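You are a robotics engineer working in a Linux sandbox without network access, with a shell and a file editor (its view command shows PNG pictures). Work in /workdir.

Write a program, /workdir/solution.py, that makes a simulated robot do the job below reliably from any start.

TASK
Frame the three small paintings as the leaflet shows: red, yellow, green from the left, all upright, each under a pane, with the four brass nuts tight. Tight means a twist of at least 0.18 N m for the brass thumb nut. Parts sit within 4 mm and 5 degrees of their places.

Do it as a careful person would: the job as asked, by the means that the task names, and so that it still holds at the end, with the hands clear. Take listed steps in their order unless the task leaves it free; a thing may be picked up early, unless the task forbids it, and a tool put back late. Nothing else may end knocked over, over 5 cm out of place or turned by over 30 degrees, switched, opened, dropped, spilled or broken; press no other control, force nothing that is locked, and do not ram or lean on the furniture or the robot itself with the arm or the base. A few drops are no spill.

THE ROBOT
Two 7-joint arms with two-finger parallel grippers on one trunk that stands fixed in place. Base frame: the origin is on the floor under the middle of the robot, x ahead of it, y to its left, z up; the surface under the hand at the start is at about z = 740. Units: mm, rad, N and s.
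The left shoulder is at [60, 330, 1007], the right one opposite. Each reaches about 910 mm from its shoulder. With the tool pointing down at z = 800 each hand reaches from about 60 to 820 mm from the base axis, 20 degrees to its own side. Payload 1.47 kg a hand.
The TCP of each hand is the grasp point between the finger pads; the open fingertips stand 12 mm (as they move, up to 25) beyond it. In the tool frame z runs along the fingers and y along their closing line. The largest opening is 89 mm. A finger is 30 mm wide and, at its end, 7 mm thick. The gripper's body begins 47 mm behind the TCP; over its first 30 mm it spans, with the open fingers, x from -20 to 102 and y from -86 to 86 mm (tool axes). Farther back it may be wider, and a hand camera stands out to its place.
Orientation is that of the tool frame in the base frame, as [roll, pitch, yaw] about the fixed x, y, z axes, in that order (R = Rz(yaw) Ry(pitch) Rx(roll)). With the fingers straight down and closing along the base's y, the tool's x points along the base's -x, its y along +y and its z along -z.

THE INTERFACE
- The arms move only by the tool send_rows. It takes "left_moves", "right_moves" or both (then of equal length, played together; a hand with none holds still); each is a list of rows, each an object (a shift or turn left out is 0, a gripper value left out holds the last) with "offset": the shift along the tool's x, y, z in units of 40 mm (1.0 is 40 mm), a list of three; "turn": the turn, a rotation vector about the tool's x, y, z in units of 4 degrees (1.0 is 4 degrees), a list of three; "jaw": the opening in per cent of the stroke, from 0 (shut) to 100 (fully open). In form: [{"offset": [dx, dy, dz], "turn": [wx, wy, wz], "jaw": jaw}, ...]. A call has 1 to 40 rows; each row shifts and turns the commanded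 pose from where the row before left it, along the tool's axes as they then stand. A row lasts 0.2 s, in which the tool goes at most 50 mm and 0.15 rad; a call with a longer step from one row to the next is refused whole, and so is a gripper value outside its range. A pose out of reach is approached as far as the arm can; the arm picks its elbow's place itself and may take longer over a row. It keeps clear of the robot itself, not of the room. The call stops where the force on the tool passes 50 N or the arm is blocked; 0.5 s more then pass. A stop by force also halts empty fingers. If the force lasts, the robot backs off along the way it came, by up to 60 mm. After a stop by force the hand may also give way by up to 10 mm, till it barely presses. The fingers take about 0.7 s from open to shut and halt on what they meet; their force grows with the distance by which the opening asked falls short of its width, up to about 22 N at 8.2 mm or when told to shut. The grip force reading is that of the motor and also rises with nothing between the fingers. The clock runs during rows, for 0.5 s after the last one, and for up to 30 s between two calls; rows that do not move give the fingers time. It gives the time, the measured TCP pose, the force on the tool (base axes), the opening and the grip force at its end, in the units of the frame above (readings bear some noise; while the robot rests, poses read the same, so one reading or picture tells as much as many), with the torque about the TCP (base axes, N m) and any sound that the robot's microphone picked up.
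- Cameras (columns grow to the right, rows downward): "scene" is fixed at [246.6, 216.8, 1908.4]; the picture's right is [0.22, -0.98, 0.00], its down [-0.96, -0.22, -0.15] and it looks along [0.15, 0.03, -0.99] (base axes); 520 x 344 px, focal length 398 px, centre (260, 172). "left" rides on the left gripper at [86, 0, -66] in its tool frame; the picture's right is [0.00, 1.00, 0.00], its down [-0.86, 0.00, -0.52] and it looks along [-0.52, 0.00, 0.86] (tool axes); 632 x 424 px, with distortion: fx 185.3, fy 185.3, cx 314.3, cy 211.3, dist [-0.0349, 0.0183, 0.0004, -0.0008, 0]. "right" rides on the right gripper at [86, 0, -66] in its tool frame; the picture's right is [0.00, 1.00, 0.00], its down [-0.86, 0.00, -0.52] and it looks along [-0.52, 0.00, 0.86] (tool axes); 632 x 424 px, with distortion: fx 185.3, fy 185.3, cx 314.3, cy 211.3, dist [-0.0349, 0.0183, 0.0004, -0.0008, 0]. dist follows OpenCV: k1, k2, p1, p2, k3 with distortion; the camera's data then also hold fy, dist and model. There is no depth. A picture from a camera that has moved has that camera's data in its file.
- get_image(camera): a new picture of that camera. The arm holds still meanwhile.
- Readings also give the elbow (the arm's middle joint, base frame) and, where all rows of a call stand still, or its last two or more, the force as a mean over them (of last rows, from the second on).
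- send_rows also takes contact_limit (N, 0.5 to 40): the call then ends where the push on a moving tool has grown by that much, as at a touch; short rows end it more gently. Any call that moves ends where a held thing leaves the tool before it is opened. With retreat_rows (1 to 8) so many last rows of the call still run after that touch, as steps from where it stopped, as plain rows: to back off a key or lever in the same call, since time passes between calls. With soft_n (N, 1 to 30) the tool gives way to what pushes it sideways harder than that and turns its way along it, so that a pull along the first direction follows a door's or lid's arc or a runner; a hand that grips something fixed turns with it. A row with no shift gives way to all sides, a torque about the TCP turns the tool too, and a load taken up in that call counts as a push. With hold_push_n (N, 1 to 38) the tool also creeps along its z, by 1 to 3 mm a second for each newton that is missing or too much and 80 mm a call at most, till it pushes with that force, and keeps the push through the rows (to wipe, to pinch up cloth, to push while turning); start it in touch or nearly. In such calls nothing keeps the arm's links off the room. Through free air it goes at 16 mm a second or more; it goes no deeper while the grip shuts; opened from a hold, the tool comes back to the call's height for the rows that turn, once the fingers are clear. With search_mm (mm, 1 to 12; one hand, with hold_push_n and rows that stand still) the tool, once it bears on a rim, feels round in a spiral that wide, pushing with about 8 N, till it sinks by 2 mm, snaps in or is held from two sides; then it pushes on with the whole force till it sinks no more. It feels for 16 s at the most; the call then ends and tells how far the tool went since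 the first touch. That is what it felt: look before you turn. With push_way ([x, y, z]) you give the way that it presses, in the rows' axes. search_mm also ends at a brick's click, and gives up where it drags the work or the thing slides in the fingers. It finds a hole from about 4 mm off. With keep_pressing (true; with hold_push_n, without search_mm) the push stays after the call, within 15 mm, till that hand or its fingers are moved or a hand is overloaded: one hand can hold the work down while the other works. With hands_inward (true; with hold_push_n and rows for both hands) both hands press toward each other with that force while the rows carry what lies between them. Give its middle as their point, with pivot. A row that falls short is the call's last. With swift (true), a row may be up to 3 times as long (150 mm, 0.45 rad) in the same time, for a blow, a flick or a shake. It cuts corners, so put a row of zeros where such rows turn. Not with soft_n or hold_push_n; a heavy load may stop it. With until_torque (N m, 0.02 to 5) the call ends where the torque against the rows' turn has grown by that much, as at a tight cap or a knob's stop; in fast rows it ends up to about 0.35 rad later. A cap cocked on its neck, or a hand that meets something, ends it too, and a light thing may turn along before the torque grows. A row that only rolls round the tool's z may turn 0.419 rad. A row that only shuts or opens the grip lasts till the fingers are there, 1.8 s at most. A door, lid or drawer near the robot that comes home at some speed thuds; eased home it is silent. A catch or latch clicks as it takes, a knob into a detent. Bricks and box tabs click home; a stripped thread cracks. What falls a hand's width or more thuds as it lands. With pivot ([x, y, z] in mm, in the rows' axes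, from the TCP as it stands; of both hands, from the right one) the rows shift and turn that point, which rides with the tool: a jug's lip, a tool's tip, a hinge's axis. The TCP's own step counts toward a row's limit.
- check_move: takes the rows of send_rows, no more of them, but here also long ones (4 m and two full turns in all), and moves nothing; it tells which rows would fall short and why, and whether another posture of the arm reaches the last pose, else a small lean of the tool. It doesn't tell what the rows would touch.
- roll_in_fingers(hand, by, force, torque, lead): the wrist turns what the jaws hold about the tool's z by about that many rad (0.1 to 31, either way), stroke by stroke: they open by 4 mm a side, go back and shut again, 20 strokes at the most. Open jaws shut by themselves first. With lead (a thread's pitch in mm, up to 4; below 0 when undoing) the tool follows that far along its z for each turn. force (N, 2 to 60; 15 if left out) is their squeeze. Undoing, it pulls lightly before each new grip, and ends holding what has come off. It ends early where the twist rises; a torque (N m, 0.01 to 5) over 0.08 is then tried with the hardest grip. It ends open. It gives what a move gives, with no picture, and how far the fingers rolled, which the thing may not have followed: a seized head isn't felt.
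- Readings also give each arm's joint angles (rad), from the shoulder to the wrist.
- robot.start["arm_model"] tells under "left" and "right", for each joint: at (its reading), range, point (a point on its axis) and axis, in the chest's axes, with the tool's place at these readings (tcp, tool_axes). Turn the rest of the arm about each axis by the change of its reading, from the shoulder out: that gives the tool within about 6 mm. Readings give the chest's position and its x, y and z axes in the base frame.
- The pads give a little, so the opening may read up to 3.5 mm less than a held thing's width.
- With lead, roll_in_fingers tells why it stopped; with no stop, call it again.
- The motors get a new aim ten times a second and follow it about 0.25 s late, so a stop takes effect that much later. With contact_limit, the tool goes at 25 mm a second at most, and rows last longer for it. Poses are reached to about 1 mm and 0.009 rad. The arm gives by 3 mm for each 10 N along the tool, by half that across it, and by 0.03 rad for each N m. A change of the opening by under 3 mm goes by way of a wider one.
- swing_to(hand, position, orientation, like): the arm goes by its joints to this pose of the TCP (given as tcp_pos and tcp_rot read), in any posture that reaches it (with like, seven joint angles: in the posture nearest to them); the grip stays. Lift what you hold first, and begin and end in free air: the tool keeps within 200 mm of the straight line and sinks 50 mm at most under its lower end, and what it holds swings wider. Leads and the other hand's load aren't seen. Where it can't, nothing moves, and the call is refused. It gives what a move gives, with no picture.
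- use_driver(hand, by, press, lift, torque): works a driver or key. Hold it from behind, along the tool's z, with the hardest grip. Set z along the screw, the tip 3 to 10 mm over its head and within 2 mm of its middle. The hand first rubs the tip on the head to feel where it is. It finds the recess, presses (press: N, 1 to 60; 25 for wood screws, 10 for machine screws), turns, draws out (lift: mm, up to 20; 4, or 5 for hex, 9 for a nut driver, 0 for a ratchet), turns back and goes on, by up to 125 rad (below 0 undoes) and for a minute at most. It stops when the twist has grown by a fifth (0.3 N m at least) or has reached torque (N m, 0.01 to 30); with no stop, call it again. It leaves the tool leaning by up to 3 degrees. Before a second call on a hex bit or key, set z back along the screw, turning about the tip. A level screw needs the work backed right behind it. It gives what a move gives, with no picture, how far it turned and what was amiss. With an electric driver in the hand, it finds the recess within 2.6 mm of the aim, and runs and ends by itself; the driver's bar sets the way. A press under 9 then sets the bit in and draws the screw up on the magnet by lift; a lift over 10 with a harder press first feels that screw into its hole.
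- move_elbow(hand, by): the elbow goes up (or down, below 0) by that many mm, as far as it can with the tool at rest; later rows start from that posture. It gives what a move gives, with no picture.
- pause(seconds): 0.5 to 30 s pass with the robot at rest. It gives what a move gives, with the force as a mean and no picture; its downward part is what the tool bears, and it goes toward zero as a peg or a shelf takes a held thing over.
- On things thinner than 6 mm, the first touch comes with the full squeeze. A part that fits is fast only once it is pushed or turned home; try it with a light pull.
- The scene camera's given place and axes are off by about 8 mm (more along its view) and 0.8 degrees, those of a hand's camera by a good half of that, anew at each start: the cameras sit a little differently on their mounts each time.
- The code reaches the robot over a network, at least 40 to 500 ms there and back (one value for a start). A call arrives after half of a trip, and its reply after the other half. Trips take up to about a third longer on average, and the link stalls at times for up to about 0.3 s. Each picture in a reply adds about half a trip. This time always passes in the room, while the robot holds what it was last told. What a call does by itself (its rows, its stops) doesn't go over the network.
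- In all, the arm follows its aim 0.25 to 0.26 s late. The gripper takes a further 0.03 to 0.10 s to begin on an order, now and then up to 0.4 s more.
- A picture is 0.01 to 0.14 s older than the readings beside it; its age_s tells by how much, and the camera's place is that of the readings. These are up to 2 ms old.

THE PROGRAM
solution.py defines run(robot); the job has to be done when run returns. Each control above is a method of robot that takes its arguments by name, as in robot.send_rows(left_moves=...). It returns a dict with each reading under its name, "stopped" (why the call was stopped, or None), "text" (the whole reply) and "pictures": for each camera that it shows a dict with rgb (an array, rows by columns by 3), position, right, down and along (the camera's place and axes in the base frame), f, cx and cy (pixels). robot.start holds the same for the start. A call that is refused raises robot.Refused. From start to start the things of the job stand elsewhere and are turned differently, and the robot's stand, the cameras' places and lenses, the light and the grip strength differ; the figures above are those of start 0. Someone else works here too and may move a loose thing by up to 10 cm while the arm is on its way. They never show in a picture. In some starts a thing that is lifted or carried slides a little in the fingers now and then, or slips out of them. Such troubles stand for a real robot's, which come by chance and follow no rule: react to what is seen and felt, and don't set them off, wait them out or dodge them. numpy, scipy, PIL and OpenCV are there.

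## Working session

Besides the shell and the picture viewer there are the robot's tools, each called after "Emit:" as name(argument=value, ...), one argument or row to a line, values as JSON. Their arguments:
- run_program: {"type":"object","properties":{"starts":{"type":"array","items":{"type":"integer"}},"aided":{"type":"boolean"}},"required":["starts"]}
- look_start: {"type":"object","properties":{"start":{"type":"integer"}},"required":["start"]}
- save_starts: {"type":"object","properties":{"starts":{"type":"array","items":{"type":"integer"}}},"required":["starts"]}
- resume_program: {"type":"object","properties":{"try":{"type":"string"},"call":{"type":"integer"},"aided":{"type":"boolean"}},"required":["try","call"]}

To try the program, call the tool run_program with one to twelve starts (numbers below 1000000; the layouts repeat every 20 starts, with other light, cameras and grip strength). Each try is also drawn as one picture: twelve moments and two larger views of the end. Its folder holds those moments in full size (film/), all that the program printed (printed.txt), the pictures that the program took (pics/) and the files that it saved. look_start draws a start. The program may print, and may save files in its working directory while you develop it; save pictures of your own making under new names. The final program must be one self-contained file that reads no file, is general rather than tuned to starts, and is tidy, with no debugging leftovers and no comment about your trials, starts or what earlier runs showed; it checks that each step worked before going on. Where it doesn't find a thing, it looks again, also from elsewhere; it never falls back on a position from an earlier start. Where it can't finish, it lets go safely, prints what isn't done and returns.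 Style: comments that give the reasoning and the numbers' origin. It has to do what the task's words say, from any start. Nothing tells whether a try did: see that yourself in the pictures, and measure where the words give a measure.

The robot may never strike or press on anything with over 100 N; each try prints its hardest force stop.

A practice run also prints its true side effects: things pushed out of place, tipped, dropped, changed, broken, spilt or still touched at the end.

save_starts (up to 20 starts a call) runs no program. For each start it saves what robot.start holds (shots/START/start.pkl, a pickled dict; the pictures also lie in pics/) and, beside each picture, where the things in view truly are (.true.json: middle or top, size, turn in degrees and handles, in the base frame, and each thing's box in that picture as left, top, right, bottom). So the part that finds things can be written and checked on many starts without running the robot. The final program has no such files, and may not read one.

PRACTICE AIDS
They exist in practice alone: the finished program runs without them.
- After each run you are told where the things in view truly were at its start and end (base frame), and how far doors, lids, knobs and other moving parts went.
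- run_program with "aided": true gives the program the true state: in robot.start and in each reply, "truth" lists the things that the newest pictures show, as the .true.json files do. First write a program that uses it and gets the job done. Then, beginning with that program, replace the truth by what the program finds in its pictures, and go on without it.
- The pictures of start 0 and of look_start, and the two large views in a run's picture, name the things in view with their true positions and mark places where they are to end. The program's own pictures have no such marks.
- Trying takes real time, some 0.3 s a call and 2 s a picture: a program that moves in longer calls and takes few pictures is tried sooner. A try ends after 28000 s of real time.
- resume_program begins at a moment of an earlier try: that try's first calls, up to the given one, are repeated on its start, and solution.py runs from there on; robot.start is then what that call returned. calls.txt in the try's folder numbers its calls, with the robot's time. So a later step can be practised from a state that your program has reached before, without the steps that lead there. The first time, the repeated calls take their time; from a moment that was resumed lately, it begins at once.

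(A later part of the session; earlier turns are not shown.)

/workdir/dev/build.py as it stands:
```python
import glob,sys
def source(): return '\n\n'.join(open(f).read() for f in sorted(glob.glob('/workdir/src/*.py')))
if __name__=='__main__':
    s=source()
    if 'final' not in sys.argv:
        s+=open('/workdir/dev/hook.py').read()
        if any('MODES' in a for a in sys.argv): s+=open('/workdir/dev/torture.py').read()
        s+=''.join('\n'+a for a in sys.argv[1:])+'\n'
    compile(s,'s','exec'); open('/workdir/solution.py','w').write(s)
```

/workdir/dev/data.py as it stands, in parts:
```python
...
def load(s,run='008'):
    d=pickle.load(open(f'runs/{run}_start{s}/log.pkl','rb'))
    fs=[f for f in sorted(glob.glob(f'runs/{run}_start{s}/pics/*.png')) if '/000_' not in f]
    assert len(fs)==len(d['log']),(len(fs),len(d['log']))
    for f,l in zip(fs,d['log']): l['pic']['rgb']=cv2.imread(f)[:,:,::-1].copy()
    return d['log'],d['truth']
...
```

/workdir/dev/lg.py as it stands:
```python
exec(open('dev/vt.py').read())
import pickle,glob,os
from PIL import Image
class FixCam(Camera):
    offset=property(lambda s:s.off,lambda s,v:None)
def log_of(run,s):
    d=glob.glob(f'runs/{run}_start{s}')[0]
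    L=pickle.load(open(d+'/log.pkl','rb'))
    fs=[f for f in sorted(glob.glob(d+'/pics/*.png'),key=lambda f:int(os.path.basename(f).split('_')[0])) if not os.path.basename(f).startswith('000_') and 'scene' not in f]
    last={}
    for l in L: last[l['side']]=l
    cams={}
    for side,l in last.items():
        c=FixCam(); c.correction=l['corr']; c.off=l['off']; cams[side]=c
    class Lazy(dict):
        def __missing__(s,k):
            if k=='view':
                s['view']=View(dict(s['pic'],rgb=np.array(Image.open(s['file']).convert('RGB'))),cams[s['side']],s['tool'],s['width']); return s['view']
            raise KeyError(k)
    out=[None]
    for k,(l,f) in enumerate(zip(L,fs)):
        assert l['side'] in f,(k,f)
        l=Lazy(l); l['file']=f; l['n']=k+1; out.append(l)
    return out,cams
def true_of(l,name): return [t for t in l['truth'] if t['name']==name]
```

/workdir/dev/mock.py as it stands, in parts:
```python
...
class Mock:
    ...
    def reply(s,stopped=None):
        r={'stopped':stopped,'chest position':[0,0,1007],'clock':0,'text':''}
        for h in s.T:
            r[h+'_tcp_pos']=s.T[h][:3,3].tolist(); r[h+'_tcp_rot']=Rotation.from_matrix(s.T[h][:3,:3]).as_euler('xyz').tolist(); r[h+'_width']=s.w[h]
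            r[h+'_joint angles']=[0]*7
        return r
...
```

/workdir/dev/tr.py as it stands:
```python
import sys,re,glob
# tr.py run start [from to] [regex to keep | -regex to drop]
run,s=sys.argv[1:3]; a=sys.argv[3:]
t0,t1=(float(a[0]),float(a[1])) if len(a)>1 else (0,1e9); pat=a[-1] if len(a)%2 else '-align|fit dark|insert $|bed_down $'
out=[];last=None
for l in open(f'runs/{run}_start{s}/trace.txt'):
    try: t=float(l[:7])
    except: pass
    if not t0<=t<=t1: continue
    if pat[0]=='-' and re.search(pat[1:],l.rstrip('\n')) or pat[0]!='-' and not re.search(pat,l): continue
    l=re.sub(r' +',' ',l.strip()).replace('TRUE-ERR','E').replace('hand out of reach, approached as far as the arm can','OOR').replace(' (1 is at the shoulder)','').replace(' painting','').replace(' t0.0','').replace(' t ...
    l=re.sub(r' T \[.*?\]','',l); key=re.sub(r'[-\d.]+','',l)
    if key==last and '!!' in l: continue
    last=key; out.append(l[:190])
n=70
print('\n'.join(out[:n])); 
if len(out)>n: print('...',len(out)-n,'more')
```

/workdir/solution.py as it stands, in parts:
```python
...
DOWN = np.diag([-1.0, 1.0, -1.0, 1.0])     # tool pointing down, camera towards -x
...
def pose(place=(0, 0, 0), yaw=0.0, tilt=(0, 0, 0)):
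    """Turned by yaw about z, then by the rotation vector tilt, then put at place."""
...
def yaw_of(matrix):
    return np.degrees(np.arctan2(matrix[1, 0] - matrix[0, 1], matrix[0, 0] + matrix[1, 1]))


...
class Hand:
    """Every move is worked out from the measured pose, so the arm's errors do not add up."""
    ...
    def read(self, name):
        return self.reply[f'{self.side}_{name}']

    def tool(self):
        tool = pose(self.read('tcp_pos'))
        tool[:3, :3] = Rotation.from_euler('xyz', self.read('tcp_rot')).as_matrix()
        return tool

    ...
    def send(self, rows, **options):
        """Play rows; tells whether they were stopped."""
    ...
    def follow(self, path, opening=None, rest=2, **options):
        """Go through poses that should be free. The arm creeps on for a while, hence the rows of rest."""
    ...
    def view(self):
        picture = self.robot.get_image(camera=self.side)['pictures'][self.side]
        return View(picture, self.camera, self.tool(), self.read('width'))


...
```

```bash
cd /workdir && ls runs/024_start42/pics | sed -n '100,200p' | tr '\n' ' '; echo; ls runs/024_start42/film; cat runs/024_start42/pics/$(ls runs/024_start42/pics | grep json | sed -n 80p); grep -n get_image runs/024_start42/calls.txt | awk '{print NR, $0}' | sed -n '78,100p'
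```

```text
358_left.png 361_left.json 361_left.png 370_left.json 370_left.png 389_left.json 389_left.png 393_left.json 393_left.png 396_left.json 396_left.png 404_left.json 404_left.png 421_left.json 421_left.png 443_left.json 443_left.png 447_left.json 447_left.png 450_left.json 450_left.png 458_left.json 458_left.png 475_left.json 475_left.png 477_left.json 477_left.png 480_left.json 480_left.png 489_left.json 489_left.png 509_right.json 509_right.png 511_right.json 511_right.png 515_right.json 515_right.png 524_right.json 524_right.png 553_left.json 553_left.png 557_left.json 557_left.png 562_left.json 562_left.png 571_left.json 571_left.png 590_left.json 590_left.png 592_left.json 592_left.png 596_left.json 596_left.png 605_left.json 605_left.png 634_right.json 634_right.png 636_right.json 636_right.png 640_right.json 640_right.png 648_right.json 648_right.png 677_left.json 677_left.png 681_left.json 681_left.png 685_left.json 685_left.png 693_left.json 693_left.png 718_left.json 718_left.png 720_left.json 720_left.png 735_left.json 735_left.png 737_left.json 737_left.png 751_left.json 751_left.png 755_left.json 755_left.png 767_left.json 767_left.png 769_left.json 769_left.png 
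00_0s.png
01_38s.png
02_111s.png
03_159s.png
04_223s.png
05_359s.png
06_497s.png
07_763s.png
08_963s.png
09_1172s.png
10_1522s.png
11_1755s.png
{"position": [456.9, -416.4, 869.0], "right": [-0.3529, -0.9356, 0.0011], "down": [-0.8013, 0.3028, 0.5159], "along": [-0.4832, 0.1811, -0.8566], "f": 185.3, "cx": 314.3, "cy": 211.3, "fy": 185.3, "dist": [-0.0349, 0.0183, 0.0004, -0.0008, 0], "model": "radial", "age_s": 0.026}78 594:594 1231.7 s get_image
79 620:620 1410.8 s get_image
80 624:624 1417.5 s get_image
81 628:628 1423.8 s get_image
82 636:636 1434.8 s get_image
83 659:659 1613.0 s get_image
84 661:661 1614.8 s get_image
85 676:676 1650.3 s get_image
86 678:678 1652.1 s get_image
87 692:692 1686.4 s get_image
88 695:695 1689.7 s get_image
89 707:707 1720.2 s get_image
90 709:709 1722.0 s get_image
```

```bash
cd /workdir && python - <<'E'
import pickle
s=pickle.load(open('shots/2/start.pkl','rb'))
am=s['arm_model']
for side in ('left',):
    m=am[side]
    print(m.keys() if isinstance(m,dict) else type(m))
    print(m)
E
python dev/tr.py 025 42 900 1500 'catch|roll|untw|=====|feel' | cut -c1-230 | head -90
```

```text
dict_keys(['at', 'range', 'point', 'axis', 'slides', 'tcp', 'tool_axes'])
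{'at': [0.68382, -0.2419, -0.24522, 2.17765, -0.06248, 1.19956, -2.67315], 'range': [[-3.05433, 3.05433], [-2.02458, 2.05949], [-3.05433, 3.05433], [-0.05236, 3.15905], [-3.05433, 3.05433], [-1.65806, 3.10669], [-3.05433, 3.05433]], 'point': [[60.0, 330.0, 0.0], [60.0, 330.0, 0.0], [5.6, 374.3, 284.5], [52.0, 353.0, 296.7], [364.1, 200.6, 244.5], [364.1, 200.6, 244.5], [431.9, 166.4, 147.5]], 'axis': [[0.0, 0.0, -1.0], [0.6317, 0.7752, 0.0], [0.1857, -0.1513, -0.9709], [0.43, 0.9009, -0.0582], [-0.8316, 0.4204, 0.3628], [0.4511, 0.8925, 0.0], [0.0, 0.0, 1.0]], 'slides': [False, False, False, False, False, False, False], 'tcp': [431.9, 166.4, -2.3], 'tool_axes': [[-1.0, -0.0004, 0.0], [-0.0004, 1.0, 0.0], [0.0, 0.0, -1.0]]}
939.7 untwist right [0.051, -0.515, -0.656, 2.382, -0.326, 1.196, -0.424]
952.7 feel -> left 0.7 of 16.4 tips 746.5 part F [0.8, 0.6, 0.4]
967.0 feel -> left 6.3 of 16.0 tips 739.6 part [380.7 12.2 762.4] F [0.1, -0.2, -1.3] stop
974.6 untwist left [0.133, -0.543, -0.714, 2.379, -0.367, 1.21, -0.377]
982.1 untwist left [0.239, -0.176, 0.476, 2.457, 0.105, 0.838, -1.457]
1031.6 feel -> left -0.4 of 21.4 tips 743.7 part F [0.0, 0.7, 0.0]
1044.3 feel -> left 6.4 of 16.0 tips 739.9 part [430.1 9.7 754.4] F [0.5, -0.5, 0.9] stop
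1048.9 untwist right [-1.164, 0.243, 1.604, 2.716, -0.764, -0.312, 0.148]
1050.9 untwist -> 0.642
1054.9 untwist left [-0.127, -0.457, -0.499, 2.384, -0.236, 1.176, -0.494]
1061.4 untwist left [-0.145, 0.014, 0.756, 2.271, -0.012, 0.857, 0.099]
1063.1 untwist -> 0.756
1102.7 feel -> left -0.3 of 13.1 tips 744.1 part F [0.8, -0.5, -0.4]
1107.7 untwist left [0.016, 0.187, 0.723, 2.059, -0.152, 0.946, 0.442]
1119.6 feel -> left 3.7 of 6.9 tips 791.4 part [343.9 243.3 788.6] F [1.1, -1.2, -3.1] stop
1126.8 feel -> left 5.0 of 5.0 tips 791.0 part [343.4 243.2 788.2] F [-0.8, 0.5, -0.1] stop
1127.7 catch_thread -> True
1137.6 feel -> left 0.2 of 13.4 tips 793.2 part F [-0.3, 0.2, -0.5]
1139.6 roll 25.0 None 20.246 7 [343.3, 243.2, 813.9] -3.061 38.2 []
1203.1 roll 25.0 the twist at the wrist rose to the torque asked for 15.219 7 [343.8, 242.7, 811.4] -2.559 38.2 []
1282.4 feel -> left 6.6 of 19.0 tips 796.1 part F [0.1, 1.2, 1.3] stop
1282.4 fill ===== nut [133. -60. 42.]
1286.2 untwist right [-0.185, 0.133, -0.574, 1.871, -3.061, -1.159, 2.349]
1307.4 feel -> left -0.3 of 13.2 tips 743.6 part F [0.7, -0.4, 0.4]
1324.4 feel -> left 3.0 of 7.3 tips 790.9 part [548.9 36. 787.9] F [-0.8, -0.2, 0.2] stop
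1331.7 feel -> left 5.0 of 5.0 tips 790.5 part [548.5 35.7 787.5] F [-0.4, -0.5, 0.2] stop
1332.5 catch_thread -> True
1344.0 feel -> left 0.5 of 12.0 tips 793.5 part F [0.0, 0.0, 0.3]
1345.1 roll 25.0 None 19.897 7 [548.9, 35.1, 814.7] 2.93 39.1 []
1406.9 roll 25.0 the twist at the wrist rose to the torque asked for 15.778 8 [548.3, 34.6, 812.2] 0.353 38.0 []
1488.5 feel -> left 5.9 of 19.0 tips 795.8 part F [-0.3, -0.4, 1.6] stop
1488.5 fill ===== nut [133. 60. 42.]
1493.5 untwist left [0.178, -0.565, -0.756, 2.377, -0.4, 1.225, -0.351]
```

```bash
cd /workdir && python - <<'E'
import json,glob,re,numpy as np
calls=[l.split() for l in open('runs/024_start42/calls.txt')]
gi=[c for c in calls if c[-1]=='get_image']
pics=sorted(glob.glob('runs/024_start42/pics/*.json'))
pics=[p for p in pics if not p.split('/')[-1].startswith('000')]
print(len(gi),len(pics))
for c,p in zip(gi,pics):
    if 900<float(c[1])<1250:
        j=json.load(open(p)); r=np.array(j['right']); a=np.array(j['along']); d=np.array(j['down'])
        z=0.856*a-0.517*d; x=np.cross(r,z); tcp=np.array(j['position'])-86.4*x+66.4*z
        yaw=np.degrees(np.arctan2(-x[1],-x[0]))
        sh=np.array([60,330 if 'left' in p else -330])
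        b=np.degrees(np.arctan2(*(tcp[:2]-sh)[::-1]))
        print(c[0],c[1],p.split('/')[-1],tcp.round(0),'yaw',yaw.round(0),'wrist',((yaw-b)%360-180).round(0))
print([ (c[0],c[1],c[-1]) for c in calls if c[-1]!='send_rows' and c[-1]!='get_image' and 800<float(c[1])<1300])
E
```

```text
90 90
503 951.5 553_left.json [ 368. -176.  827.] yaw 180.0 wrist 58.0
507 956.5 557_left.json [ 367. -285.  828.] yaw -180.0 wrist 64.0
511 962.8 562_left.json [ 406. -231.  808.] yaw 159.0 wrist 37.0
520 975.3 571_left.json [309. 214. 838.] yaw -141.0 wrist 64.0
539 1005.0 590_left.json [411.  54. 826.] yaw 180.0 wrist 38.0
541 1006.8 592_left.json [409. -56. 826.] yaw 180.0 wrist 47.0
545 1013.2 596_left.json [449.  -1. 801.] yaw 159.0 wrist 20.0
553 1024.2 605_left.json [310. 213. 841.] yaw -141.0 wrist 64.0
580 1211.0 634_right.json [ 338. -437.  828.] yaw -180.0 wrist 21.0
582 1212.8 636_right.json [ 339. -326.  828.] yaw 180.0 wrist -1.0
586 1219.2 640_right.json [ 376. -386.  803.] yaw 159.0 wrist -11.0
594 1231.7 648_right.json [556.  -9. 839.] yaw -81.0 wrist 66.0
[('493', '853.8', 'roll_in_fingers'), ('494', '913.8', 'roll_in_fingers'), ('495', '933.5', 'roll_in_fingers'), ('505', '954.8', 'swing_to'), ('529', '990.3', 'swing_to'), ('569', '1113.2', 'roll_in_fingers'), ('570', '1172.4', 'roll_in_fingers'), ('571', '1195.0', 'roll_in_fingers'), ('578', '1208.9', 'swing_to')]
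```

```bash
cd /workdir && cat > dev/exp26.py <<'E'
def run(robot):
    np.set_printoptions(precision=2, suppress=True, linewidth=200)
    h = Hand(robot, 'left')
    def show(tag):
        print(tag, h.reply['clock'], h.read('tcp_pos'), round(yaw_of(h.tool() @ DOWN)), 'F', h.read('wrist_force'), 'T', h.read('torque'), 'w', h.read('width'), h.read('joint angles'), h.read('elbow'), h.reply.get('stopped'))
    show('start')
    print('right', robot.start['right_tcp_pos'], robot.start['right_joint angles'])
    print([(t['name'][:8], t['centre']) for t in robot.start.get('truth') or [] if 'nut' in t['name'] or 'frame back' in t['name']])
    h.view()
    start = h.tool()
    strokes = [start @ pose(yaw=turn) for turn in range(0, 141, 7)]
    for k in range(1, 21, 4):
        try: h.follow(strokes[k:k + 4], hold_push_n=3, rest=0)
        except Exception as e: print('X', e)
        show(k)
    h.view()
    for opts in (dict(hold_push_n=3, contact_limit=15), dict(hold_push_n=3, until_torque=0.5)):
        try: h.send([{'turn': [0, 0, -1]}] * 3, **opts); show(str(opts))
        except Exception as e: print('REFUSED', opts, e)
E
cat solution_024_good.txt dev/exp26.py > solution.py; python -c "import ast;ast.parse(open('solution.py').read())"
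```

```text
(no output)
```

Emit:
resume_program(
  try="024_start42",
  call=526,
  aided=true,
)

```text
start 42: the program ran to its end; ended at 840 s after 9 calls; force stops 0; side effects: none; picture: runs/026_start42/film.png
truly, at the start (base frame, mm): frame back middle [447.0, 140.0, 765.0], turned 159.0 degrees; red painting middle [485.0, -175.0, 757.0], turned -90.0 degrees; acrylic pane middle [590.0, -88.0, 756.0], turned -90.0 degrees; yellow painting middle [485.0, -262.0, 757.0], turned -90.0 degrees; acrylic pane middle [590.0, -175.0, 756.0], turned -90.0 degrees; green painting middle [485.0, -88.0, 757.0], turned -90.0 degrees; acrylic pane middle [590.0, -262.0, 756.0], turned -90.0 degrees; window mount middle [489.0, 395.0, 756.0], turned 5.0 degrees; short frame rail middle [407.0, -120.0, 757.0], turned -90.0 degrees; long frame rail middle [443.0, 522.0, 761.0], turned -170.0 degrees; short frame rail middle [333.0, -82.0, 757.0], turned -92.0 degrees; long frame rail middle [499.0, 617.0, 753.0], turned -9.0 degrees; brass thumb nut middle [407.0, -230.0, 753.0], turned 90.0 degrees; brass thumb nut middle [376.0, -386.0, 747.0], turned -159.0 degrees; brass thumb nut middle [334.0, -211.0, 753.0], turned 2.0 degrees; brass thumb nut middle [308.0, -350.0, 747.0], turned -108.0 degrees
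truly, at the end (base frame, mm): frame back middle [462.0, 136.0, 765.0], turned 159.0 degrees; red painting middle [385.0, 167.0, 757.0], turned -21.0 degrees; acrylic pane middle [590.0, -88.0, 756.0], turned -90.0 degrees; yellow painting middle [461.0, 137.0, 757.0], turned -21.0 degrees; acrylic pane middle [591.0, -167.0, 756.0], turned -90.0 degrees; green painting middle [538.0, 107.0, 757.0], turned -21.0 degrees; acrylic pane middle [538.0, 109.0, 764.0], turned -21.0 degrees; window mount middle [492.0, 395.0, 756.0], turned 5.0 degrees; short frame rail middle [572.0, 92.0, 774.0], turned -111.0 degrees; long frame rail middle [443.0, 522.0, 761.0], turned -170.0 degrees; short frame rail middle [366.0, 174.0, 772.0], turned 68.0 degrees; long frame rail middle [323.0, -6.0, 760.0], turned -61.0 degrees; brass thumb nut middle [407.0, -230.0, 753.0], turned 90.0 degrees; brass thumb nut middle [334.0, -211.0, 753.0], turned 2.0 degrees; brass thumb nut middle [286.0, 147.0, 752.0], turned -96.0 degrees; mount and rail board middle [485.0, 446.0, 747.0], turned -85.0 degrees
start 830.0 [336.7, 572.0, 852.1] -141 F [0.2, -0.5, 0.2] T [0.0, -0.01, 0.03] w 0.0 [-0.599, -0.154, -0.122, 2.571, -0.021, 0.726, -0.017] [61.4, 338.0, 1308.4] None
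right [570.5, 163.0, 910.9] [0.682, 1.155, 0.363, 0.431, -0.316, 1.567, -2.149]
[('frame ba', [462.0, 136.0, 765.0]), ('brass th', [407.0, -230.0, 753.0]), ('brass th', [376.0, -386.0, 747.0]), ('brass th', [334.0, -211.0, 753.0]), ('brass th', [286.0, 147.0, 752.0])]
1 831.6 [336.9, 571.8, 846.6] -169 F [-0.3, 0.5, -0.3] T [-0.01, 0.0, 0.0] w 0.0 [-0.553, -0.14, -0.168, 2.574, -0.033, 0.71, -0.499] [62.2, 341.2, 1303.7] None
5 833.1 [336.5, 572.1, 847.6] 163 F [-1.3, 0.2, 0.1] T [-0.01, -0.03, 0.01] w 0.0 [-0.508, -0.143, -0.216, 2.574, -0.037, 0.712, -0.983] [62.8, 343.9, 1305.1] None
9 834.5 [336.3, 572.4, 847.0] 135 F [0.7, 0.4, 0.0] T [0.02, 0.01, 0.0] w 0.0 [-0.463, -0.145, -0.262, 2.576, -0.051, 0.709, -1.47] [63.9, 346.2, 1301.1] None
13 835.9 [337.1, 571.4, 846.5] 107 F [0.1, -0.4, -0.4] T [0.0, 0.0, -0.01] w 0.0 [-0.415, -0.147, -0.307, 2.576, -0.063, 0.709, -1.939] [61.1, 347.5, 1303.9] None
17 837.3 [336.7, 572.3, 847.2] 79 F [0.4, 0.4, 0.4] T [-0.01, -0.02, -0.03] w 0.0 [-0.368, -0.147, -0.36, 2.571, -0.065, 0.716, -2.435] [60.8, 345.8, 1304.3] None
{'hold_push_n': 3, 'contact_limit': 15} 838.7 [336.1, 571.7, 843.8] 91 F [0.2, -0.1, 0.4] T [-0.02, -0.01, 0.0] w 0.0 [-0.384, -0.141, -0.344, 2.578, -0.058, 0.702, -2.225] [61.7, 347.9, 1305.7] None
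{'hold_push_n': 3, 'until_torque': 0.5} 839.9 [336.6, 571.9, 840.3] 103 F [-0.1, 1.3, 0.2] T [0.02, 0.0, -0.03] w 0.0 [-0.398, -0.129, -0.33, 2.583, -0.047, 0.686, -2.026] [64.6, 349.5, 1302.6] None
```

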